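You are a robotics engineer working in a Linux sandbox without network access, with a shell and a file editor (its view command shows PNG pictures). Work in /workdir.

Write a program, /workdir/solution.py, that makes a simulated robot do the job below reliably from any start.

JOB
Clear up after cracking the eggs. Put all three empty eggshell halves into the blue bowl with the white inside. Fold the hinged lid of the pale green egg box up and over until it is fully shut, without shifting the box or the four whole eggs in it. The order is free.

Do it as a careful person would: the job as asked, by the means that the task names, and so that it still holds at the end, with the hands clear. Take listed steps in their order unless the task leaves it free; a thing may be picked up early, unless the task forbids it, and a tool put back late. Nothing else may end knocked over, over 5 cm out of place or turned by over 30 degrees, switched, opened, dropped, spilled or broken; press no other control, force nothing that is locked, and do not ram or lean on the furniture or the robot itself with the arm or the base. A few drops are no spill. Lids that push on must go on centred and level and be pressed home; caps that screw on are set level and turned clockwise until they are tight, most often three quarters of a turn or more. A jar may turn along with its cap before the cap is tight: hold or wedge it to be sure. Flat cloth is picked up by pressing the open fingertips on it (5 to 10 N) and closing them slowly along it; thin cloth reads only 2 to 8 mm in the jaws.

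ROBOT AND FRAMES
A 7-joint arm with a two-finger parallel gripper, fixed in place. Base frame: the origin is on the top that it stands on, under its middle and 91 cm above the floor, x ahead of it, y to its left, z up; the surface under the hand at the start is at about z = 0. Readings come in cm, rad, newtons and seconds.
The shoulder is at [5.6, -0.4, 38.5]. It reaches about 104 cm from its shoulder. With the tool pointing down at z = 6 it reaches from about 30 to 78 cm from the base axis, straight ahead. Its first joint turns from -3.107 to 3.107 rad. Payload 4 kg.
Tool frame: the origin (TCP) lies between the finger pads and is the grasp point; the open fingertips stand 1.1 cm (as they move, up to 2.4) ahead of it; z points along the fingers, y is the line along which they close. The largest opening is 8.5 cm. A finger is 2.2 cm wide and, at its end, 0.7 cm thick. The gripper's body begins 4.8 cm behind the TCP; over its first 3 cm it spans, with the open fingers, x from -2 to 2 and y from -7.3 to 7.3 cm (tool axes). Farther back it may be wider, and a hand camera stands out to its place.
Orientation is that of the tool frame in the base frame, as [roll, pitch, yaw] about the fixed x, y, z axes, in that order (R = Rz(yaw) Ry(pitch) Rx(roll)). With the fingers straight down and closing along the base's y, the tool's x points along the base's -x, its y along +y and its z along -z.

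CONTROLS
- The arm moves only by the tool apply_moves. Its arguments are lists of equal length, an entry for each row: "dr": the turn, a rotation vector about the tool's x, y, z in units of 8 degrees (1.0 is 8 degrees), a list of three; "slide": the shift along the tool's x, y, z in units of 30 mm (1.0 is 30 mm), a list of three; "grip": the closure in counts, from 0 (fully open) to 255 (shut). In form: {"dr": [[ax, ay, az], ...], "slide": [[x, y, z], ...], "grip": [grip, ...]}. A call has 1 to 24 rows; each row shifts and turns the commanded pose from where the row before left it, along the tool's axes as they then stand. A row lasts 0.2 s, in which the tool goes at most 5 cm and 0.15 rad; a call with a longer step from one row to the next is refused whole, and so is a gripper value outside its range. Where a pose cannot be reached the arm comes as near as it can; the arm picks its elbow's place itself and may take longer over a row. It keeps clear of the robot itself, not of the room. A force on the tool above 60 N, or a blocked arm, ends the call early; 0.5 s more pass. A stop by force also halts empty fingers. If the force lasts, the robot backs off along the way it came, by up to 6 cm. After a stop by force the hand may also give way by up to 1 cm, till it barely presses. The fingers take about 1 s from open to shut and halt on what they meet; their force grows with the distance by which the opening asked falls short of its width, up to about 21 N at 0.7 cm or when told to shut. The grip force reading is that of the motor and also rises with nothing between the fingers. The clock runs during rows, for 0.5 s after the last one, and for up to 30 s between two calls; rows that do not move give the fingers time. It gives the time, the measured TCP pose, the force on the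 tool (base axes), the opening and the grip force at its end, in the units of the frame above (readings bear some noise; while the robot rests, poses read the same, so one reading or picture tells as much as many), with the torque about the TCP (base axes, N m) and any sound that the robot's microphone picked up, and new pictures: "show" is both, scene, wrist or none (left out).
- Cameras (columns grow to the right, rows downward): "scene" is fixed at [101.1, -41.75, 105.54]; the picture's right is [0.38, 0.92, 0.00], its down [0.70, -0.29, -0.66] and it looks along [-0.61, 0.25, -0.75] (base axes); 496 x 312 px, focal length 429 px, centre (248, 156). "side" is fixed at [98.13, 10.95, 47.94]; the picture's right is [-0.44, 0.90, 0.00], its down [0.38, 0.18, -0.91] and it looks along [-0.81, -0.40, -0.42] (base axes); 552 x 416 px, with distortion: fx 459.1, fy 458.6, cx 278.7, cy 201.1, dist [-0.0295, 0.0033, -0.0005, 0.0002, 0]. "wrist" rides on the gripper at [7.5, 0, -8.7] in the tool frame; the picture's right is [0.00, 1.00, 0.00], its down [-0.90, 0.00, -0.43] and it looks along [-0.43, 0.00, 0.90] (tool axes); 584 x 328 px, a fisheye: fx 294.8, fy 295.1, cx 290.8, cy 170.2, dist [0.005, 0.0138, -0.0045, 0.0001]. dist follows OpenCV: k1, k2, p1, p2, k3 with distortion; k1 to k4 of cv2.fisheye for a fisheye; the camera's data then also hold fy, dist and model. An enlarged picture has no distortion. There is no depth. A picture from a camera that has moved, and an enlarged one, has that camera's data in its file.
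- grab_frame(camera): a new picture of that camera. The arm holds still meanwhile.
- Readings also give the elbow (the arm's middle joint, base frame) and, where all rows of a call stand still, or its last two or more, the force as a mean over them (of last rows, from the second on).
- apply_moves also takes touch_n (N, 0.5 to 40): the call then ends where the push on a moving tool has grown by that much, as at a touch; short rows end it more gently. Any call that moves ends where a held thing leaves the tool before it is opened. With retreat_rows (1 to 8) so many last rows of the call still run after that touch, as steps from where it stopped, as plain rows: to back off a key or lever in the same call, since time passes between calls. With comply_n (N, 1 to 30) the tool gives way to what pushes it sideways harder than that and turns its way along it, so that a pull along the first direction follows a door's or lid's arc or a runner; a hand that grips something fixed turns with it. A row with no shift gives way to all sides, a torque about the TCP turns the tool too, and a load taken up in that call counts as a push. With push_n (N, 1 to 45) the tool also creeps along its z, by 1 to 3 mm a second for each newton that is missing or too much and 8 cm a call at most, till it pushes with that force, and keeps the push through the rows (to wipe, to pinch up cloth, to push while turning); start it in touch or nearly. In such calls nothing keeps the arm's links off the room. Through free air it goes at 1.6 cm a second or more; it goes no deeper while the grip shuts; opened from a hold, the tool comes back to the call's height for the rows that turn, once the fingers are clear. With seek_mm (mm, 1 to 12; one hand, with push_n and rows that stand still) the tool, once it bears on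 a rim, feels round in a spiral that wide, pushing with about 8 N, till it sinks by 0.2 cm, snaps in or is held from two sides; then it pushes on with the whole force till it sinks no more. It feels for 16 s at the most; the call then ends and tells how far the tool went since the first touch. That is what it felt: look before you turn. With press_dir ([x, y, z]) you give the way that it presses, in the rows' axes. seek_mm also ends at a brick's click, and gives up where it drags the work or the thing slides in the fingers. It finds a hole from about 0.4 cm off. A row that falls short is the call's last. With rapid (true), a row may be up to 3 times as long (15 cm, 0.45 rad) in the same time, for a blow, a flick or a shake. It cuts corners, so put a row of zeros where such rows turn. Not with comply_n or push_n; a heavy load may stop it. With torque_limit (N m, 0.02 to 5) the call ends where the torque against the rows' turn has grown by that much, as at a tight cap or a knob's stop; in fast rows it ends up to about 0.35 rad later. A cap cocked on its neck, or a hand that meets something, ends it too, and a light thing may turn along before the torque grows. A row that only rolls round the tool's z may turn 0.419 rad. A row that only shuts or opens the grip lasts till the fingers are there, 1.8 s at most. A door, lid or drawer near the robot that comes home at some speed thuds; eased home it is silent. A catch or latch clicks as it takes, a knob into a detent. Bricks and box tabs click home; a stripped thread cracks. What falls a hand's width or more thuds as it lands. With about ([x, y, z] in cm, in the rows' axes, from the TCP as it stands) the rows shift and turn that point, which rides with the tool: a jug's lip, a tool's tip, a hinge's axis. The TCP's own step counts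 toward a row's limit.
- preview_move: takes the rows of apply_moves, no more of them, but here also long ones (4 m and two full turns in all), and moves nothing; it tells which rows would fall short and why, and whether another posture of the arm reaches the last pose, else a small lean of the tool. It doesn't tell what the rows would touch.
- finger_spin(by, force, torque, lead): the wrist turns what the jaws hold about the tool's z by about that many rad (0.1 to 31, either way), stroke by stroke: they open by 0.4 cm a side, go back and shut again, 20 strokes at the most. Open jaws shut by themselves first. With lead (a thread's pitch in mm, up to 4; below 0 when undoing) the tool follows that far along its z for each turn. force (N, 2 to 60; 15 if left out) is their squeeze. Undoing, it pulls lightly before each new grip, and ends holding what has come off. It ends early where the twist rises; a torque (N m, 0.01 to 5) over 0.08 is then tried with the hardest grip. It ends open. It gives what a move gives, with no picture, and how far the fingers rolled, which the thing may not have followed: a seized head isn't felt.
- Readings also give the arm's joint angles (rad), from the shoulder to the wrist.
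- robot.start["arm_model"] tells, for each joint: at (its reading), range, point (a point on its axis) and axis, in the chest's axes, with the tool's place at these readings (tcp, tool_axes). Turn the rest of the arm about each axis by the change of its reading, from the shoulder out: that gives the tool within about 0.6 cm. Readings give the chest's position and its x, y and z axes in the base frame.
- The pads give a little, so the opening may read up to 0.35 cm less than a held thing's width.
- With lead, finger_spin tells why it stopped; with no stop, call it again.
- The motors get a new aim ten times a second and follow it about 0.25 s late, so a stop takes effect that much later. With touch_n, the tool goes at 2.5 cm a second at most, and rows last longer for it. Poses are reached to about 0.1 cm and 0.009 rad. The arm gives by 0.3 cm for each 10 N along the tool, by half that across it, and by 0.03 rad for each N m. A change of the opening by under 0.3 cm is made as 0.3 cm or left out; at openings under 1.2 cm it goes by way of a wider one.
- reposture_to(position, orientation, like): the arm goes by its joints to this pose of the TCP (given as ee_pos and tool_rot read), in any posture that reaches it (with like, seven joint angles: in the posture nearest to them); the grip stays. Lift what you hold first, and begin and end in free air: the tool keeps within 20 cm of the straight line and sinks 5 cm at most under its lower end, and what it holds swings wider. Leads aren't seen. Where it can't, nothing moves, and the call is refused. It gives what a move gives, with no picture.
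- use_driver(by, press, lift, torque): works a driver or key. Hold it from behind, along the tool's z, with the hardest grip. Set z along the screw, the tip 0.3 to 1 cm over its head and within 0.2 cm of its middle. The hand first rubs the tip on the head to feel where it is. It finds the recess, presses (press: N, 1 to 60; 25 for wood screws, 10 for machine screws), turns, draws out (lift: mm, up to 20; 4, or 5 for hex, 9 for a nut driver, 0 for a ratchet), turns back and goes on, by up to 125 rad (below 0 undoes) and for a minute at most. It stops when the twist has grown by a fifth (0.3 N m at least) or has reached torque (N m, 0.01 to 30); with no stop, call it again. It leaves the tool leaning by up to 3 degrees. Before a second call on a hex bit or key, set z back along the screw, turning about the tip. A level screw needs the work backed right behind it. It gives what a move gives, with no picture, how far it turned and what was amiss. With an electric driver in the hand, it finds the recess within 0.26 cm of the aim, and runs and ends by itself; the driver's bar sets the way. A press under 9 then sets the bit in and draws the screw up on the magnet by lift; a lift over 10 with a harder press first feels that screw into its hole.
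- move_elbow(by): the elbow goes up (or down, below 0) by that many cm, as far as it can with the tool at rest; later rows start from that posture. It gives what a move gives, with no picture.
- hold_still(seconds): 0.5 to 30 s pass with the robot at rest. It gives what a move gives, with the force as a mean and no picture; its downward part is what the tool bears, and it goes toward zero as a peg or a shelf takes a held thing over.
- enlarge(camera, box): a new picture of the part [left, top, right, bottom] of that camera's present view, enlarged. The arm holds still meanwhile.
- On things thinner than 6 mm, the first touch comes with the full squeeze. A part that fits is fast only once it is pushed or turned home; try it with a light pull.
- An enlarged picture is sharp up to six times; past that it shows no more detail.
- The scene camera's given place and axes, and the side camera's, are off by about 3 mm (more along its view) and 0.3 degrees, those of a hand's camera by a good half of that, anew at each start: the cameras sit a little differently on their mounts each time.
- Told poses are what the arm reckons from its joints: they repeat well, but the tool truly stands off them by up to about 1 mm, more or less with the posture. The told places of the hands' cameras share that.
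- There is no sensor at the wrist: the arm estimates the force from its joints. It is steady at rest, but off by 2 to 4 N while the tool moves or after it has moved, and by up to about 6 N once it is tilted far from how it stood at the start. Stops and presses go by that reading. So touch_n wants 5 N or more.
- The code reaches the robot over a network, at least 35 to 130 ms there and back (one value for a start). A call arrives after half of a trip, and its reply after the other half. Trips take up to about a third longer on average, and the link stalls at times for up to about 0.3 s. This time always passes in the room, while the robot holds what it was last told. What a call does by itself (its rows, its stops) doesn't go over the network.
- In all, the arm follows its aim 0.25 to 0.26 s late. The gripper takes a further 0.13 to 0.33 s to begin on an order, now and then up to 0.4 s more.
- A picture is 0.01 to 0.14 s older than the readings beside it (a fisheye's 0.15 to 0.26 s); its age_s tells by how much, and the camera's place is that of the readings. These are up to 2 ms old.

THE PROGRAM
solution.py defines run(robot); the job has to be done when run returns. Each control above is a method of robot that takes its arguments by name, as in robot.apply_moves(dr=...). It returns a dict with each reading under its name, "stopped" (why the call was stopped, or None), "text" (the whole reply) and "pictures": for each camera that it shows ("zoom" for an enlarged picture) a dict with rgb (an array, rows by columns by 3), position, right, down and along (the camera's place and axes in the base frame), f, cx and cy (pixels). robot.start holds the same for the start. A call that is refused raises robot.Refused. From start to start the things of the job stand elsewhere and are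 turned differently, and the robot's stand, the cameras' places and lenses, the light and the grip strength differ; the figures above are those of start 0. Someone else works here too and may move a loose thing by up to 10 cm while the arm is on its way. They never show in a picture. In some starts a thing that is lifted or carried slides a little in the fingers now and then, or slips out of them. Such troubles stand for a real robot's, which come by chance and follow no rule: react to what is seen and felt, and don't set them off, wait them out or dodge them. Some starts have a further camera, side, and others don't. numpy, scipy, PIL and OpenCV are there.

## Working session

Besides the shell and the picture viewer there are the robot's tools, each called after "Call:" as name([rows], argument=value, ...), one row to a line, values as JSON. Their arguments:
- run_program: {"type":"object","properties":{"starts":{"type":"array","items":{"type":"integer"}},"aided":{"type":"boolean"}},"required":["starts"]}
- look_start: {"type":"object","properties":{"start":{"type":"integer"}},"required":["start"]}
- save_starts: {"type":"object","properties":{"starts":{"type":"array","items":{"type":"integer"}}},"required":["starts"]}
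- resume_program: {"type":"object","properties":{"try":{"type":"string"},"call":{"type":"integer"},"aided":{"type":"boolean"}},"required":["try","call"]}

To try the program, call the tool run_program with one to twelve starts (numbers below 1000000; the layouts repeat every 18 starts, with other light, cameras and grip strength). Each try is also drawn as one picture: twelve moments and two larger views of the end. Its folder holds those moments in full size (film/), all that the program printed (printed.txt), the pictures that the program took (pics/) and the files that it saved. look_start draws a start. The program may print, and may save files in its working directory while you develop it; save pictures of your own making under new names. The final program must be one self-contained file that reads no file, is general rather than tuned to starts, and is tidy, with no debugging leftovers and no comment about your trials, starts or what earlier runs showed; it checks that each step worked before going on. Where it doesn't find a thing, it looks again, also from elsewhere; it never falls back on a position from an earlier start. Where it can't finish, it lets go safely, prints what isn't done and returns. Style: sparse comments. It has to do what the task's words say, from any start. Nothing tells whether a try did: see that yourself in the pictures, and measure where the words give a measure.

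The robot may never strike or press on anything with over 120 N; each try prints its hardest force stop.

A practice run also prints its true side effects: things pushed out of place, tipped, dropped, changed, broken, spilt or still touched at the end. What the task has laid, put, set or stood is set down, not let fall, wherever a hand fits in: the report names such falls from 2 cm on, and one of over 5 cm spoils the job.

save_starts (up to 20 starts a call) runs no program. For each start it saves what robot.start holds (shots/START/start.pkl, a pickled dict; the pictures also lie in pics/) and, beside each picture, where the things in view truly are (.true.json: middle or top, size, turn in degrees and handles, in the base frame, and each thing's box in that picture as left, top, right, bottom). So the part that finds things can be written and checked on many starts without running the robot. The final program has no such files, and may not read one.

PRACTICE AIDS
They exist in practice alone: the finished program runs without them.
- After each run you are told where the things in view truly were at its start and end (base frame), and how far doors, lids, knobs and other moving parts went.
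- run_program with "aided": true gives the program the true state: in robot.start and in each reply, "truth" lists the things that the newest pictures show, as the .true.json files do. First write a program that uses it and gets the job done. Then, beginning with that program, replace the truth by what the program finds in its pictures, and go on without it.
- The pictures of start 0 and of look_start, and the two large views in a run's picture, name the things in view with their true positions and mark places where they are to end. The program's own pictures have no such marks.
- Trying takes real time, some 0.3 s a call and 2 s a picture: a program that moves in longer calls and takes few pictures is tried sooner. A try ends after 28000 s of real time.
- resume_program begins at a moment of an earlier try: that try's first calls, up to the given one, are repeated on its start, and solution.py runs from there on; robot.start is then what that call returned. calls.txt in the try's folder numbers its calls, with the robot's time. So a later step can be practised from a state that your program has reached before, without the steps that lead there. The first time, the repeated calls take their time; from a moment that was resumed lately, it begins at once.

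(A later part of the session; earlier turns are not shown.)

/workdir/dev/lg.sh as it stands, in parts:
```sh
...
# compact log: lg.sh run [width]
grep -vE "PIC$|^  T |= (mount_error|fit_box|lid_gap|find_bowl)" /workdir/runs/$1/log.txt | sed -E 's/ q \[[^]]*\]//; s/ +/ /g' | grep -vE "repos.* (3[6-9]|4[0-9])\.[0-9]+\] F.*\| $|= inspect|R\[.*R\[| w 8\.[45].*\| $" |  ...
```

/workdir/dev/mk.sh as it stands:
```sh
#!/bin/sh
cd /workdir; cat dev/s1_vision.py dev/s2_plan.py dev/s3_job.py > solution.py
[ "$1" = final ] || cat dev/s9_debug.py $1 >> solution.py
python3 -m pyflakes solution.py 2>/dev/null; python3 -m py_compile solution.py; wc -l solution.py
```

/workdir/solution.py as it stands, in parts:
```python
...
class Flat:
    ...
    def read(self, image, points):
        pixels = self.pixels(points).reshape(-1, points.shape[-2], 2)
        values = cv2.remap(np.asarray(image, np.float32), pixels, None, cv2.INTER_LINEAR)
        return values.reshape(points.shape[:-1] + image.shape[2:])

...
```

Call:
run_program(starts=[1011,1013,1014,9002,9004,9008], aided=true)

```text
start 1011: the program ran to its end; ended at 673 s after 573 calls; force stops 0; side effects: none; picture: runs/040_start1011/film.png
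truly, at the start (base frame, cm): egg shell middle [43.8, -4.4, 3.7], turned -118.0 degrees; egg bowl middle [15.1, -23.3, 3.4], turned -137.0 degrees; egg shell middle [17.6, 3.5, 1.3], turned 4.0 degrees; egg shell middle [16.1, -5.3, 1.4], turned -83.0 degrees; egg box lid middle [39.9, -24.0, 4.1], turned to 150.0 degrees (shut 0.0, open 150.0); waffle iron lid middle [55.0, 21.5, 19.5], turned to 122.0 degrees (shut 0.0, open 122.0); dishcloth middle [49.8, 10.1, 2.8], its own corners [[57.8, 17.1, 2.5], [42.8, 17.8, 2.5], [42.4, 17.2, 3.1], [57.5, 16.9, 3.1]], 53% lying open; cutting board middle [51.5, 3.8, 1.1], turned 178.0 degrees; egg middle [48.5, -24.0, 3.1], turned -95.0 degrees; egg middle [53.5, -24.0, 3.2], turned -155.0 degrees; egg box middle [51.0, -24.0, 1.7], turned 90.0 degrees; egg middle [48.5, -29.1, 3.2], turned 144.0 degrees
truly, at the end (base frame, cm): egg shell middle [14.1, -21.4, 2.3], turned -112.0 degrees; egg bowl middle [15.1, -23.6, 3.4], turned -136.0 degrees; egg shell middle [13.7, -25.7, 2.2], turned -118.0 degrees; egg shell middle [16.9, -23.3, 2.3], turned 121.0 degrees; egg box lid middle [51.0, -24.0, 5.9], turned to -0.0 degrees (shut 0.0, open 150.0); waffle iron lid middle [55.0, 21.5, 19.5], turned to 122.0 degrees (shut 0.0, open 122.0); dishcloth middle [49.8, 10.1, 2.8], its own corners [[57.8, 17.1, 2.5], [42.8, 17.8, 2.5], [42.4, 17.2, 3.1], [57.5, 16.9, 3.1]], 53% lying open; paper towel middle [32.9, 23.3, 0.0], its own corners [[38.5, 38.2, 0.0], [23.6, 36.2, 0.0], [27.3, 8.5, 0.0], [42.2, 10.5, 0.0]], 100% lying open; cutting board middle [51.5, 3.8, 1.1], turned 178.0 degrees; batter ladle middle [20.3, 23.5, 3.0], turned -90.0 degrees
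truly, parts that move: egg box lid turns from 0 (shut) to 150 (open) degrees: 150 at the start, -0 to 150 on the way, -0 at the end; waffle iron lid turns from 0 (shut) to 122 (open) degrees: 122 at the start, 122 to 122 on the way, 122 at the end; cane syrup bottle flip lid turns from 0 (shut) to 150 (open) degrees: -0 at the start, -0 to -0 on the way, -0 at the end; dial turns from 0 (shut) to 355 (open) degrees: 0 at the start, 0 to 0 on the way, 0 at the end
Looking again: the shell is not in the fingers
Looking again: the shell is not where it was
The shells are in the bowl and the egg box is shut.

start 1013: the program ran to its end; ended at 587 s after 473 calls; force stops 0; side effects: none; picture: runs/040_start1013/film.png
truly, at the start (base frame, cm): egg shell middle [48.4, -1.8, 3.7], turned 148.0 degrees; egg bowl middle [19.4, -23.7, 3.4], turned -161.0 degrees; egg shell middle [22.8, -9.9, 1.3], turned 59.0 degrees; egg shell middle [16.8, -2.5, 1.4], turned -150.0 degrees; egg box lid middle [39.8, -24.0, 4.1], turned to 150.0 degrees (shut 0.0, open 150.0); cane syrup bottle flip lid middle [20.4, -42.0, 17.1], turned to -0.0 degrees (shut 0.0, open 150.0); dial middle [52.0, -42.0, 4.8], turned to 0.0 degrees (shut 0.0, open 355.0); measuring jug middle [34.0, -45.0, 7.3], turned 20.0 degrees; egg middle [48.5, -29.1, 3.2], turned 144.0 degrees; egg middle [53.4, -29.1, 3.1], turned 85.0 degrees; egg middle [48.5, -24.0, 3.1], turned -95.0 degrees; kitchen timer middle [52.0, -42.0, 1.7], turned -150.0 degrees; egg middle [53.5, -24.0, 3.2], turned -155.0 degrees; lid middle [49.0, -60.0, 9.5], turned -170.0 degrees; egg box middle [51.0, -24.0, 1.7], turned 90.0 degrees; cane syrup bottle middle [20.5, -42.0, 8.3], turned -100.0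 degrees
truly, at the end (base frame, cm): egg shell middle [18.4, -21.6, 2.3], turned 84.0 degrees; egg bowl middle [19.4, -23.7, 3.4], turned -161.0 degrees; egg shell middle [18.0, -25.7, 2.3], turned -163.0 degrees; egg shell middle [21.7, -23.7, 2.2], turned 56.0 degrees; egg box lid middle [51.0, -24.0, 5.9], turned to -0.0 degrees (shut 0.0, open 150.0); waffle iron lid middle [55.0, 21.5, 19.5], turned to 122.0 degrees (shut 0.0, open 122.0); dishcloth middle [49.8, 10.1, 2.8], its own corners [[57.8, 17.1, 2.5], [42.8, 17.8, 2.5], [42.5, 17.2, 3.1], [57.5, 16.9, 3.1]], 54% lying open; paper towel middle [32.9, 23.3, 0.0], its own corners [[38.5, 38.2, 0.0], [23.7, 36.2, 0.0], [27.3, 8.5, 0.0], [42.2, 10.5, 0.0]], 100% lying open; cutting board middle [51.5, 3.8, 1.1], turned 178.0 degrees; batter ladle middle [20.3, 23.5, 3.0], turned -90.0 degrees
truly, parts that move: egg box lid turns from 0 (shut) to 150 (open) degrees: 150 at the start, -0 to 150 on the way, -0 at the end; cane syrup bottle flip lid turns from 0 (shut) to 150 (open) degrees: -0 at the start, -0 to -0 on the way, -0 at the end; dial turns from 0 (shut) to 355 (open) degrees: 0 at the start, 0 to 0 on the way, 0 at the end; waffle iron lid turns from 0 (shut) to 122 (open) degrees: 122 at the start, 122 to 122 on the way, 122 at the end
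Looking again: the shell is not in the fingers
The shells are in the bowl and the egg box is shut.

start 1014: the program ran to its end; ended at 576 s after 474 calls; force stops 0; side effects: none; picture: runs/040_start1014/film.png
truly, at the start (base frame, cm): egg shell middle [42.2, -7.0, 3.7], turned -100.0 degrees; egg bowl middle [11.4, -25.0, 3.4], turned -164.0 degrees; egg shell middle [16.8, -3.9, 1.3], turned -161.0 degrees; egg shell middle [17.6, 5.2, 1.4], turned -60.0 degrees; egg box lid middle [34.8, -24.0, 4.1], turned to 150.0 degrees (shut 0.0, open 150.0); waffle iron lid middle [50.0, 21.5, 19.5], turned to 122.0 degrees (shut 0.0, open 122.0); cutting board middle [46.5, 3.8, 1.1], turned 178.0 degrees; dishcloth middle [44.8, 10.1, 2.8], its own corners [[52.8, 17.1, 2.5], [37.8, 17.8, 2.5], [37.4, 17.2, 3.1], [52.5, 16.9, 3.1]], 53% lying open; waffle iron plug middle [71.5, -14.7, 6.2], turned 180.0 degrees; waffle iron cord middle [64.3, 7.4, 0.5]; egg middle [48.5, -24.0, 3.2], turned -155.0 degrees; egg middle [43.5, -24.0, 3.1], turned -95.0 degrees; egg box middle [46.0, -24.0, 1.7], turned 90.0 degrees; egg middle [48.4, -29.1, 3.1], turned 85.0 degrees; egg middle [43.5, -29.1, 3.2], turned 144.0 degrees
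truly, at the end (base frame, cm): egg shell middle [11.8, -23.3, 2.3], turned 37.0 degrees; egg bowl middle [11.4, -25.3, 3.4], turned -165.0 degrees; egg shell middle [9.1, -26.4, 2.2], turned -129.0 degrees; egg shell middle [12.8, -27.2, 2.3], turned 43.0 degrees; egg box lid middle [46.0, -24.2, 5.9], turned to -0.0 degrees (shut 0.0, open 150.0); waffle iron lid middle [50.0, 21.5, 19.5], turned to 122.0 degrees (shut 0.0, open 122.0); dishcloth middle [44.8, 10.1, 2.8], its own corners [[52.8, 17.1, 2.5], [37.8, 17.8, 2.5], [37.5, 17.2, 3.1], [52.5, 16.9, 3.1]], 53% lying open; cutting board middle [46.5, 3.8, 1.1], turned 178.0 degrees; paper towel middle [27.9, 23.3, 0.0], its own corners [[33.5, 38.2, 0.0], [18.7, 36.2, 0.0], [22.3, 8.5, 0.0], [37.2, 10.5, 0.0]], 100% lying open; batter ladle middle [15.3, 23.5, 3.0], turned -90.0 degrees
truly, parts that move: egg box lid turns from 0 (shut) to 150 (open) degrees: 150 at the start, -0 to 150 on the way, -0 at the end; waffle iron lid turns from 0 (shut) to 122 (open) degrees: 122 at the start, 122 to 122 on the way, 122 at the end; cane syrup bottle flip lid turns from 0 (shut) to 150 (open) degrees: -0 at the start, -0 to -0 on the way, -0 at the end; dial turns from 0 (shut) to 355 (open) degrees: 0 at the start, 0 to 0 on the way, 0 at the end
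Looking again: the shell is not in the fingers
The shells are in the bowl and the egg box is shut.

start 9002: the program ran to its end; ended at 661 s after 556 calls; force stops 0; side effects: none; picture: runs/040_start9002/film.png
truly, at the start (base frame, cm): egg shell middle [51.9, -6.5, 3.7], turned 122.0 degrees; egg bowl middle [20.3, -23.3, 3.4], turned -40.0 degrees; egg shell middle [24.2, 0.2, 1.3], turned -128.0 degrees; egg shell middle [35.5, -5.7, 1.4], turned -57.0 degrees; egg box lid middle [39.8, -24.0, 4.1], turned to 150.0 degrees (shut 0.0, open 150.0); egg middle [48.5, -24.0, 3.1], turned -95.0 degrees; egg middle [48.5, -29.1, 3.2], turned 144.0 degrees; egg middle [53.5, -24.0, 3.2], turned -155.0 degrees; egg box middle [51.0, -24.0, 1.7], turned 90.0 degrees; egg middle [53.4, -29.1, 3.1], turned 85.0 degrees; cane syrup bottle flip lid middle [20.4, -42.0, 17.1], turned to -0.0 degrees (shut 0.0, open 150.0); measuring jug middle [34.0, -45.0, 7.3], turned 20.0 degrees; dial middle [52.0, -42.0, 4.8], turned to 0.0 degrees (shut 0.0, open 355.0); kitchen timer middle [52.0, -42.0, 1.7], turned -150.0 degrees; cane syrup bottle middle [20.5, -42.0, 8.3], turned -100.0 degrees; cutting board middle [51.5, 3.8, 1.1], turned 178.0 degrees
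truly, at the end (base frame, cm): egg shell middle [19.1, -21.4, 2.3], turned 131.0 degrees; egg bowl middle [20.2, -23.4, 3.4], turned -40.0 degrees; egg shell middle [22.1, -23.7, 2.2], turned 41.0 degrees; egg shell middle [18.7, -25.1, 2.8], turned 4.0 degrees; egg box lid middle [51.0, -24.0, 5.9], turned to -0.0 degrees (shut 0.0, open 150.0); waffle iron lid middle [55.0, 21.5, 19.5], turned to 122.0 degrees (shut 0.0, open 122.0); dishcloth middle [49.8, 10.1, 2.8], its own corners [[57.8, 17.1, 2.5], [42.8, 17.8, 2.5], [42.4, 17.2, 3.1], [57.5, 16.9, 3.1]], 53% lying open; paper towel middle [32.9, 23.3, 0.0], its own corners [[38.5, 38.2, 0.0], [23.7, 36.2, 0.0], [27.3, 8.5, 0.0], [42.2, 10.5, 0.0]], 100% lying open; cutting board middle [51.5, 3.8, 1.1], turned 178.0 degrees; batter ladle middle [20.3, 23.5, 3.0], turned -90.0 degrees
truly, parts that move: egg box lid turns from 0 (shut) to 150 (open) degrees: 150 at the start, -0 to 150 on the way, -0 at the end; cane syrup bottle flip lid turns from 0 (shut) to 150 (open) degrees: -0 at the start, -0 to -0 on the way, -0 at the end; dial turns from 0 (shut) to 355 (open) degrees: 0 at the start, 0 to 0 on the way, 0 at the end; waffle iron lid turns from 0 (shut) to 122 (open) degrees: 122 at the start, 122 to 122 on the way, 122 at the end
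Looking again: the shell is not in the fingers
Looking again: the shell is not in the fingers
The shells are in the bowl and the egg box is shut.

start 9004: the program ran to its end; ended at 562 s after 475 calls; force stops 0; side effects: none; picture: runs/040_start9004/film.png
truly, at the start (base frame, cm): egg shell middle [36.7, -31.3, 3.7], turned -46.0 degrees; egg bowl middle [4.6, -32.6, 3.4], turned -48.0 degrees; egg shell middle [22.0, -18.8, 1.3], turned 52.0 degrees; egg shell middle [31.9, -16.5, 1.4], turned 61.0 degrees; egg box lid middle [14.7, -41.6, 4.1], turned to 150.0 degrees (shut 0.0, open 150.0); cane syrup bottle flip lid middle [-11.7, -40.6, 17.1], turned to -0.0 degrees (shut 0.0, open 150.0); measuring jug middle [-4.2, -52.3, 7.3], turned -25.0 degrees; cane syrup bottle middle [-11.7, -40.7, 8.3], turned -145.0 degrees; kitchen roll middle [-21.2, -55.2, 11.5], turned 135.0 degrees; dial middle [10.6, -62.9, 4.8], turned to 0.0 degrees (shut 0.0, open 355.0); egg middle [17.3, -51.3, 3.2], turned 99.0 degrees; egg middle [20.9, -47.8, 3.1], turned -140.0 degrees; kitchen timer middle [10.6, -62.9, 1.7], turned 165.0 degrees; lid middle [-4.2, -73.5, 9.5], turned 145.0 degrees; egg middle [20.8, -54.8, 3.1], turned 40.0 degrees; egg box middle [22.6, -49.5, 1.7], turned 45.0 degrees
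truly, at the end (base frame, cm): egg shell middle [5.2, -30.7, 2.7], turned 160.0 degrees; egg bowl middle [4.6, -32.6, 3.4], turned -48.0 degrees; egg shell middle [2.0, -32.9, 2.2], turned 112.0 degrees; egg shell middle [5.8, -34.4, 2.2], turned -83.0 degrees; egg box lid middle [22.6, -49.5, 5.9], turned to -0.0 degrees (shut 0.0, open 150.0); batter ladle middle [34.5, 5.8, 3.0], turned -135.0 degrees; batter bowl middle [55.4, 17.9, 4.5], turned 135.0 degrees; paper towel middle [43.3, -3.2, 0.0], its own corners [[57.8, 3.3, 0.0], [45.9, 12.4, 0.0], [28.8, -9.8, 0.0], [40.8, -18.9, 0.0]], 100% lying open; waffle iron lid middle [57.6, -20.2, 19.5], turned to 122.0 degrees (shut 0.0, open 122.0)
truly, parts that move: egg box lid turns from 0 (shut) to 150 (open) degrees: 150 at the start, -0 to 150 on the way, -0 at the end; cane syrup bottle flip lid turns from 0 (shut) to 150 (open) degrees: -0 at the start, -0 to -0 on the way, -0 at the end; dial turns from 0 (shut) to 355 (open) degrees: 0 at the start, 0 to 0 on the way, 0 at the end; waffle iron lid turns from 0 (shut) to 122 (open) degrees: 122 at the start, 122 to 122 on the way, 122 at the end
Looking again: the shell is not in the fingers
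The shells are in the bowl and the egg box is shut.

start 9008: the program ran to its end; ended at 560 s after 474 calls; force stops 0; side effects: none; picture: runs/040_start9008/film.png
truly, at the start (base frame, cm): egg shell middle [45.2, -2.6, 3.7], turned -117.0 degrees; egg bowl middle [22.9, -23.3, 3.4], turned 28.0 degrees; egg shell middle [24.5, 1.9, 1.3], turned -112.0 degrees; egg shell middle [19.9, -5.5, 1.4], turned -69.0 degrees; egg box lid middle [39.8, -24.0, 4.1], turned to 150.0 degrees (shut 0.0, open 150.0); waffle iron lid middle [55.0, 21.5, 19.5], turned to 122.0 degrees (shut 0.0, open 122.0); dishcloth middle [49.8, 10.1, 2.8], its own corners [[57.8, 17.1, 2.5], [42.8, 17.8, 2.5], [42.4, 17.2, 3.1], [57.5, 16.9, 3.1]], 53% lying open; cutting board middle [51.5, 3.8, 1.1], turned 178.0 degrees; waffle iron cord middle [69.3, 7.4, 0.5]; paper towel middle [32.9, 23.3, 0.0], its own corners [[38.5, 38.2, 0.0], [23.7, 36.2, 0.0], [27.3, 8.5, 0.0], [42.2, 10.5, 0.0]], 100% lying open
truly, at the end (base frame, cm): egg shell middle [22.2, -21.4, 2.4], turned -63.0 degrees; egg bowl middle [22.9, -23.3, 3.4], turned 28.0 degrees; egg shell middle [24.8, -23.7, 2.1], turned 70.0 degrees; egg shell middle [21.6, -25.3, 2.3], turned -5.0 degrees; egg box lid middle [51.0, -24.1, 5.9], turned to -0.0 degrees (shut 0.0, open 150.0); waffle iron lid middle [55.0, 21.5, 19.5], turned to 122.0 degrees (shut 0.0, open 122.0); dishcloth middle [49.8, 10.1, 2.8], its own corners [[57.8, 17.1, 2.5], [42.8, 17.8, 2.5], [42.4, 17.2, 3.1], [57.5, 16.9, 3.1]], 53% lying open; paper towel middle [32.9, 23.3, 0.0], its own corners [[38.5, 38.2, 0.0], [23.7, 36.2, 0.0], [27.3, 8.5, 0.0], [42.2, 10.5, 0.0]], 100% lying open; batter ladle middle [20.3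, 23.5, 3.0], turned -90.0 degrees; cutting board middle [51.5, 3.8, 1.1], turned 178.0 degrees
truly, parts that move: egg box lid turns from 0 (shut) to 150 (open) degrees: 150 at the start, -0 to 150 on the way, -0 at the end; waffle iron lid turns from 0 (shut) to 122 (open) degrees: 122 at the start, 122 to 122 on the way, 122 at the end; cane syrup bottle flip lid turns from 0 (shut) to 150 (open) degrees: -0 at the start, -0 to -0 on the way, -0 at the end; dial turns from 0 (shut) to 355 (open) degrees: 0 at the start, 0 to 0 on the way, 0 at the end
Looking again: the shell is not in the fingers
The shells are in the bowl and the egg box is shut.
```

```bash
cd /workdir; for s in 1011 9002; do echo == $s; grep -vE "PIC|^  T|find_shells|fit_box|find_posts|lid_gap|repos" runs/040_start$s/log.txt | sed -n '/DROP/,$p' | sed -E 's/ q \[[^]]*\]//' | cut -c1-190 | head -75; done
```

```text
== 1011
DROP [18.62 -7.55 22.91]
261 apply 1  t 326.8 [18.62, -7.55, 22.91] F [-1.7, 0.1, 0.6] w 3.44 0.0 |  
    ~ egg shell [ 36.  -31.5   1.4] 44
    ~ egg shell [14.1 -1.   1.5] 56
  = plan_set_down P[ 13.74 -25.26   4.6 ]z[ 0. -0. -1.]
    ~ egg shell [ 38.  -29.8   1.4] 35
264 apply 1  t 342.8 [15.86, -32.07, 38.41] F [-1.2, 0.0, 1.7] w 8.51 0.1 |  
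  = find_bowl [ 15.14 -23.29   6.7 ]
  = inspect Sh[13.99 -0.39  1.44]0.70[ 0.26 -0.97]
  = inspect Sh[ 38.49 -29.51   1.5 ]1.35[0. 0.]
  = SCENE S box B[ 45.71 -23.73  -0.     0.  ] bowl [ 15.14 -23.29   6.7 ] loose [Sh[13.99 -0.39  1.44]0.70[ 0.26 -0.97] Sh[ 38.49 -29.51   1.5 ]1.35[0. 0.]] binned [[ 14.1  -21.06   3.75]]
  = plan_grasp P[14.44 -0.41  2.38]z[-0.5   0.02 -0.87]
354 apply 1  t 421.9 [39.49, -1.66, 38.41] F [0.8, -0.3, 2.0] w 6.21 0.1 |  
356 apply 4  t 425.4 [18.94, -0.7, 10.16] F [-1.1, 0.1, 0.4] w 6.21 0.1 |  
360 apply 5  t 428.3 [23.49, -0.91, 22.98] F [-0.7, 0.4, -0.4] w 6.21 0.1 |  
362 apply 1  t 431.9 [39.54, -1.72, 38.38] F [-0.1, 0.0, 2.0] w 8.51 0.0 |  
  = find_bowl [ 15.13 -23.25   6.7 ]
  = inspect Sh[14.01 -0.38  1.4 ]0.72[ 0.26 -0.97]
  = inspect Sh[ 38.49 -29.51   1.5 ]1.35[0. 0.]
  = SCENE S box B[ 45.63 -23.81   0.53   0.  ] bowl [ 15.13 -23.25   6.7 ] loose [Sh[14.01 -0.38  1.4 ]0.72[ 0.26 -0.97] Sh[ 38.49 -29.51   1.5 ]1.35[0. 0.]] binned [[ 14.1  -21.1    3.76]]
  = plan_grasp P[14.46 -0.4   2.38]z[-0.5   0.02 -0.87]
432 apply 1  t 497.6 [39.49, -1.62, 38.41] F [0.2, 0.2, 1.2] w 6.21 0.1 |  
434 apply 4  t 501.1 [18.99, -0.6, 10.19] F [-0.4, 0.7, 0.7] w 6.21 0.0 |  
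438 apply 1  t 503.3 [17.76, -0.57, 8.01] F [-0.3, -0.5, 0.1] w 6.21 0.1 |  
439 apply 17 6 t 507.2 [14.62, -0.4, 2.56] F [0.9, 0.5, 4.4] w 6.24 0.6 |  
440 apply 1  t 509.1 [14.62, -0.35, 2.76] F [1.2, 2.7, 8.2] w 3.76 18.5 |  
    ~ egg shell [14.1 -0.8  1.6] 61
441 apply 7  t 511.2 [19.08, -0.5, 22.69] F [-0.2, 1.3, -0.8] w 3.71 19.5 |  
    ~ egg shell [18.4 -0.9 21.6] 65
  = plan_set_down P[ 17.45 -23.6    4.6 ]z[ 0.  0. -1.]
    ~ egg shell [ 17.4 -23.2  21.8] 67
  = find_bowl [ 15.18 -23.35   6.7 ]
446 apply 4  t 521.4 [17.47, -23.65, 11.52] F [0.1, -0.7, 1.0] w 3.68 18.0 |  
    ~ egg shell [ 17.4 -23.3  10.3] 67
447 apply 18 6 t 525.6 [17.46, -23.7, 4.75] F [0.0, 0.5, 0.8] w 3.68 18.0 |  
    ~ egg shell [ 17.4 -23.3   3.5] 67
448 apply 1  t 526.8 [17.44, -23.68, 4.74] F [-0.7, 0.7, 1.3] w 4.24 0.1 |  
    ~ egg shell [ 14.1 -21.1   2.3] 1
    ~ egg shell [ 16.7 -23.1   2.3] 52
449 apply 1  t 527.5 [17.44, -23.71, 5.72] F [0.0, 0.3, 0.1] w 4.24 0.1 |  
450 apply 1  t 528.7 [17.43, -23.71, 5.71] F [0.0, 0.2, 0.0] w 4.77 0.0 |  
451 apply 6  t 530.6 [17.41, -23.66, 23.08] F [-0.4, 0.3, 0.7] w 4.77 0.1 |  
453 apply 1  t 539.3 [20.63, -30.28, 38.4] F [0.6, 1.0, 0.1] w 8.51 0.0 |  
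  = find_bowl [ 15.13 -23.3    6.7 ]
  = inspect Sh[ 38.49 -29.51   1.5 ]1.35[0. 0.]
  = SCENE S box B[ 45.68 -23.75   0.47   0.  ] bowl [ 15.13 -23.3    6.7 ] loose [Sh[ 38.49 -29.51   1.5 ]1.35[0. 0.]] binned [[ 14.08 -20.98   3.76] [ 16.73 -23.85   3.04]]
  = plan_grasp P[ 38.49 -29.51   2.5 ]z[-0. -0. -1.]
503 apply 1  t 589.3 [30.84, -22.5, 38.38] F [-0.4, -0.1, 1.2] w 6.24 0.1 |  
505 apply 3  t 592.9 [38.47, -29.59, 11.53] F [0.3, 0.7, 1.4] w 6.24 0.0 |  
509 apply 1  t 595.0 [38.36, -29.42, 8.94] F [0.0, 0.6, 1.3] w 6.24 0.0 |  
510 apply 17 6 t 598.9 [38.39, -29.41, 2.48] F [-0.4, 0.7, 2.1] w 6.24 0.1 |  
511 apply 1  t 600.3 [38.37, -29.41, 2.53] F [-0.3, -0.1, 0.4] w 3.76 17.4 |  
    ~ egg shell [ 38.1 -29.8   1.4] 36
512 apply 6  t 602.9 [38.35, -29.43, 22.96] F [-0.7, 0.6, 0.4] w 3.76 17.8 |  
    ~ egg shell [ 38.1 -29.8  21.8] 36
  = plan_set_down P[ 13.53 -25.68   4.56]z[-0.05  0.13 -0.99]
    ~ egg shell [ 14.2 -27.   21.8] 28
  = find_bowl [ 15.06 -23.3    6.7 ]
517 apply 4  t 613.3 [13.8, -26.52, 11.48] F [0.8, 0.1, 1.1] w 3.76 17.9 |  
    ~ egg shell [ 14.1 -26.7  10.3] 28
518 apply 18 6 t 617.5 [13.55, -25.59, 4.53] F [0.8, 1.3, 1.4] w 3.76 17.6 |  
    ~ egg shell [ 14.1 -21.2   2.4] 1
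    ~ egg shell [ 13.8 -25.7   3.4] 28
    ~ egg shell [ 16.7 -23.2   2.4] 53
519 apply 1  t 618.7 [13.54, -25.58, 4.54] F [0.6, 1.1, 0.4] w 4.35 0.1 |  
    ~ egg shell [ 14.1 -21.4   2.3] 0
    ~ egg bowl [ 15.1 -23.6   3.4] 0
    ~ egg shell [ 13.7 -25.7   2.2] 35
    ~ egg shell [ 16.9 -23.3   2.3] 55
520 apply 1  t 619.5 [13.59, -25.69, 5.54] F [0.5, -0.6, 0.0] w 4.35 0.0 |  
521 apply 1  t 620.6 [13.59, -25.68, 5.53] F [0.4, -0.4, 0.0] w 4.77 0.0 |  
522 apply 6  t 622.6 [14.06, -26.91, 23.03] F [0.5, 1.2, 0.5] w 4.77 0.1 |  
524 apply 1  t 630.9 [15.63, -32.15, 38.38] F [-0.9, 0.6, -0.4] w 8.51 0.1 |  
  = find_bowl [ 15.07 -23.62   6.7 ]
  = SCENE S box B[ 45.63 -23.8    0.27   0.3 ] bowl [ 15.07 -23.62   6.7 ] loose [] binned [[ 14.04 -21.31   3.75] [ 16.84 -23.99   2.85] [ 13.31 -25.46   2.78]]
== 9002
DROP [ 28.7  -13.94  22.94]
331 apply 1  t 412.0 [28.7, -13.94, 22.94] F [-2.1, -0.3, -0.7] w 3.45 0.2 |  
    ~ egg shell [ 28.1 -12.1   1.5] 51
  = plan_set_down P[ 18.71 -25.6    4.59]z[-0.04  0.06 -1.  ]
    ~ egg shell [ 27.9 -12.3   1.5] 57
334 apply 1  t 428.9 [21.1, -30.03, 38.36] F [-2.5, -1.3, -1.5] w 8.52 0.1 |  
  = find_bowl [ 20.23 -23.35   6.7 ]
  = inspect Sh[ 28.04 -12.79   1.99]1.12[0. 0.]
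  = SCENE S box B[ 45.63 -23.52  -0.     0.  ] bowl [ 20.23 -23.35   6.7 ] loose [Sh[ 28.04 -12.79   1.99]1.12[0. 0.]] binned [[ 19.16 -21.17   3.65] [ 22.18 -23.64   3.4 ]]
  = plan_grasp P[ 28.04 -12.79   2.79]z[ 0. -0. -1.]
404 apply 1  t 492.7 [35.06, -16.86, 38.44] F [-0.9, -2.6, 0.9] w 6.24 0.1 |  
406 apply 3  t 496.9 [28.06, -12.82, 11.75] F [-2.0, -1.6, 0.7] w 6.24 0.1 |  
410 apply 1  t 498.8 [27.83, -12.73, 9.28] F [-0.8, 0.4, 0.5] w 6.24 0.1 |  
411 apply 17 6 t 502.7 [27.91, -12.74, 2.78] F [-2.2, -1.4, -0.5] w 6.24 0.1 |  
412 apply 1  t 504.3 [27.94, -12.72, 2.86] F [-3.0, -2.1, 4.6] w 3.48 27.5 |  
    ~ egg shell [ 27.9 -12.4   1.6] 62
413 apply 6  t 505.5 [27.88, -12.76, 13.71] F [-1.9, -2.6, -1.8] w 3.39 0.1 | stopped in row 4: the held thing left the tool; the commanded pose is now the measured one ['stopped in row 4: t
    ~ egg shell [29.2 -5.1  1.7] 170
414 apply 3  t 506.8 [27.88, -12.7, 23.05] F [-1.7, -0.6, -1.2] w 3.39 0.0 |  
    ~ egg shell [30.1 -5.5  1.4] 180
416 apply 1  t 511.5 [34.99, -16.87, 38.45] F [-1.7, -0.9, -0.2] w 8.52 0.1 |  
  = find_bowl [ 20.2  -23.33   6.7 ]
  = inspect Sh[29.93 -5.25  0.71]0.39[ 0.76 -0.65]
  = SCENE S box B[ 45.55 -23.68   0.87   0.  ] bowl [ 20.2  -23.33   6.7 ] loose [Sh[29.93 -5.25  0.71]0.39[ 0.76 -0.65]] binned [[ 19.16 -21.17   3.65] [ 22.2  -23.67   3.5 ]]
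  = plan_grasp P[30.03 -5.27  2.5 ]z[-0.1   0.02 -0.99]
486 apply 1  t 577.6 [38.73, -7.23, 38.39] F [-1.1, -0.6, -0.2] w 6.24 0.0 |  
488 apply 3  t 581.7 [31.03, -5.52, 11.55] F [-3.0, -0.5, -0.3] w 6.24 0.0 |  
492 apply 1  t 583.6 [31.04, -5.7, 8.96] F [-2.9, -0.7, -0.2] w 6.24 0.0 |  
493 apply 17 6 t 587.6 [30.4, -5.54, 2.51] F [-1.0, 0.3, -1.1] w 6.24 0.1 |  
494 apply 1  t 589.5 [30.35, -5.53, 2.52] F [-1.2, 0.1, -0.4] w 3.84 19.2 |  
495 apply 6  t 592.0 [31.29, -5.69, 22.99] F [-1.0, -0.3, -0.3] w 3.84 19.6 |  
    ~ egg shell [31.  -5.7 21.9] 180
  = plan_set_down P[ 18.71 -25.59   4.59]z[-0.04  0.06 -1.  ]
    ~ egg shell [ 19.  -26.3  21.8] 171
  = find_bowl [ 19.99 -23.25   6.7 ]
500 apply 4  t 602.7 [18.69, -25.93, 11.52] F [-1.9, 0.1, -0.2] w 3.84 19.1 |  
    ~ egg shell [ 18.6 -26.1  10.4] 171
501 apply 18 6 t 606.9 [18.52, -25.52, 4.59] F [-1.1, -0.3, 1.7] w 3.84 19.6 |  
    ~ egg shell [ 19.1 -21.4   2.3] 1
    ~ egg bowl [ 20.2 -23.4   3.4] 0
    ~ egg shell [ 22.1 -23.7   2.2] 4
    ~ egg shell [ 18.6 -25.5   3.5] 171
502 apply 1  t 607.8 [18.51, -25.53, 4.58] F [-1.3, -1.2, 0.6] w 4.44 0.1 |  
    ~ egg shell [ 18.7 -25.1   2.8] 161
503 apply 1  t 608.5 [18.53, -25.54, 5.57] F [-1.1, -1.1, 0.7] w 4.44 0.1 |  
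504 apply 1  t 609.6 [18.51, -25.55, 5.56] F [-1.2, -0.9, 0.7] w 4.83 0.0 |  
505 apply 6  t 611.4 [18.75, -26.09, 23.04] F [-1.0, -0.2, 0.0] w 4.83 0.1 |  
507 apply 1  t 619.4 [20.74, -30.12, 38.34] F [-1.5, -1.8, -0.8] w 8.52 0.0 |  
  = find_bowl [ 20.15 -23.4    6.7 ]
  = SCENE S box B[ 45.63 -23.48  -0.     0.3 ] bowl [ 20.15 -23.4    6.7 ] loose [] binned [[ 18.37 -25.43   2.21] [ 22.16 -23.7    3.44] [ 19.1  -21.25   3.67]]
```

```bash
cd /workdir; for s in 1011 1014; do echo == $s; grep -vE "PIC|^  T|find_shells|fit_box|find_posts|lid_gap" runs/040_start$s/log.txt | sed -E 's/ q \[[^]]*\]//' | grep -B5 -A1 "~ egg bowl" | cut -c1-190 | tail -n +8; done
```

```text
== 1011
    ~ egg shell [ 16.7 -23.2   2.4] 53
519 apply 1  t 618.7 [13.54, -25.58, 4.54] F [0.6, 1.1, 0.4] w 4.35 0.1 |  
    ~ egg shell [ 14.1 -21.4   2.3] 0
    ~ egg bowl [ 15.1 -23.6   3.4] 0
    ~ egg shell [ 13.7 -25.7   2.2] 35
== 1014
    ~ egg shell [ 13.  -27.7   9.7] 32
419 apply 18 6 t 516.3 [13.14, -27.59, 4.58] F [-0.4, 0.2, 1.8] w 3.96 16.4 |  
    ~ egg shell [ 11.8 -23.    2.4] 57
    ~ egg bowl [ 11.4 -25.1   3.5] 1
    ~ egg shell [ 12.8 -26.8   2.8] 31
420 apply 1  t 517.5 [13.17, -27.54, 4.6] F [0.1, 0.4, 1.2] w 4.56 0.0 |  
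    ~ egg shell [ 11.8 -23.3   2.3] 56
    ~ egg bowl [ 11.4 -25.3   3.4] 0
    ~ egg shell [  9.1 -26.4   2.2] 28
```

```bash
cd /workdir; dev/mk.sh final; cp solution.py dev/final_041.py; md5sum solution.py; grep -nE "open\(|truth|DEV|_say|import " solution.py; grep -n "#" solution.py; awk 'length>135' solution.py | wc -l; python3 - <<'E'
import ast,re
s=open('/workdir/solution.py').read(); t=ast.parse(s)
names=[n.name for n in ast.walk(t) if isinstance(n,(ast.FunctionDef,ast.ClassDef))]+[x.id for n in t.body if isinstance(n,ast.Assign) for x in ast.walk(n.targets[0]) if isinstance(x,ast.Name)]
print([n for n in names if len(re.findall(r'\b'+n+r'\b',s))<2])
E
```

```text
929 solution.py
79c3ec3f4ad61a062bfcc4ed42771366  solution.py
2:from collections import namedtuple
3:from contextlib import suppress
4:from functools import cached_property
5:from itertools import product
7:import cv2
8:import numpy as np
9:from scipy.optimize import minimize
10:from scipy.spatial.transform import Rotation
20:POSTS = (1.9, 17.6, (3.7, 2.4)), (5.9, 14.5, (4.5, 6.6))  # bottle and jug: radius and height of the top, widths
22:Box = namedtuple("Box", "x y yaw lid")  # middle of the hinge, heading of the front, angle of the lid
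73:# ---- Seeing. A view is a list of pictures from one place, the finest last.
360:# ---- Planning. A pose is the place of the grasp point and the tool's axes as columns.
366:FOOT = 3.8  # from the grasp point to the foot of a held shell
551:    # Only the last shell may stand at the foot of the wall, as the others keep it from toppling inward.
554:    # On the far side the wrist cannot turn the camera inward, so that it has to overhang the bowl.
585:# ---- Moving
680:# ---- The job
690:        self.inspected = []  # pairs of a place and the shell there, if any
691:        self.failed = []     # grasps that came to nothing
692:        self.laid = []       # where the shells that were laid lie, from the bowl's middle
693:        self.source = None   # where the shell in the fingers came from
1
[]
```

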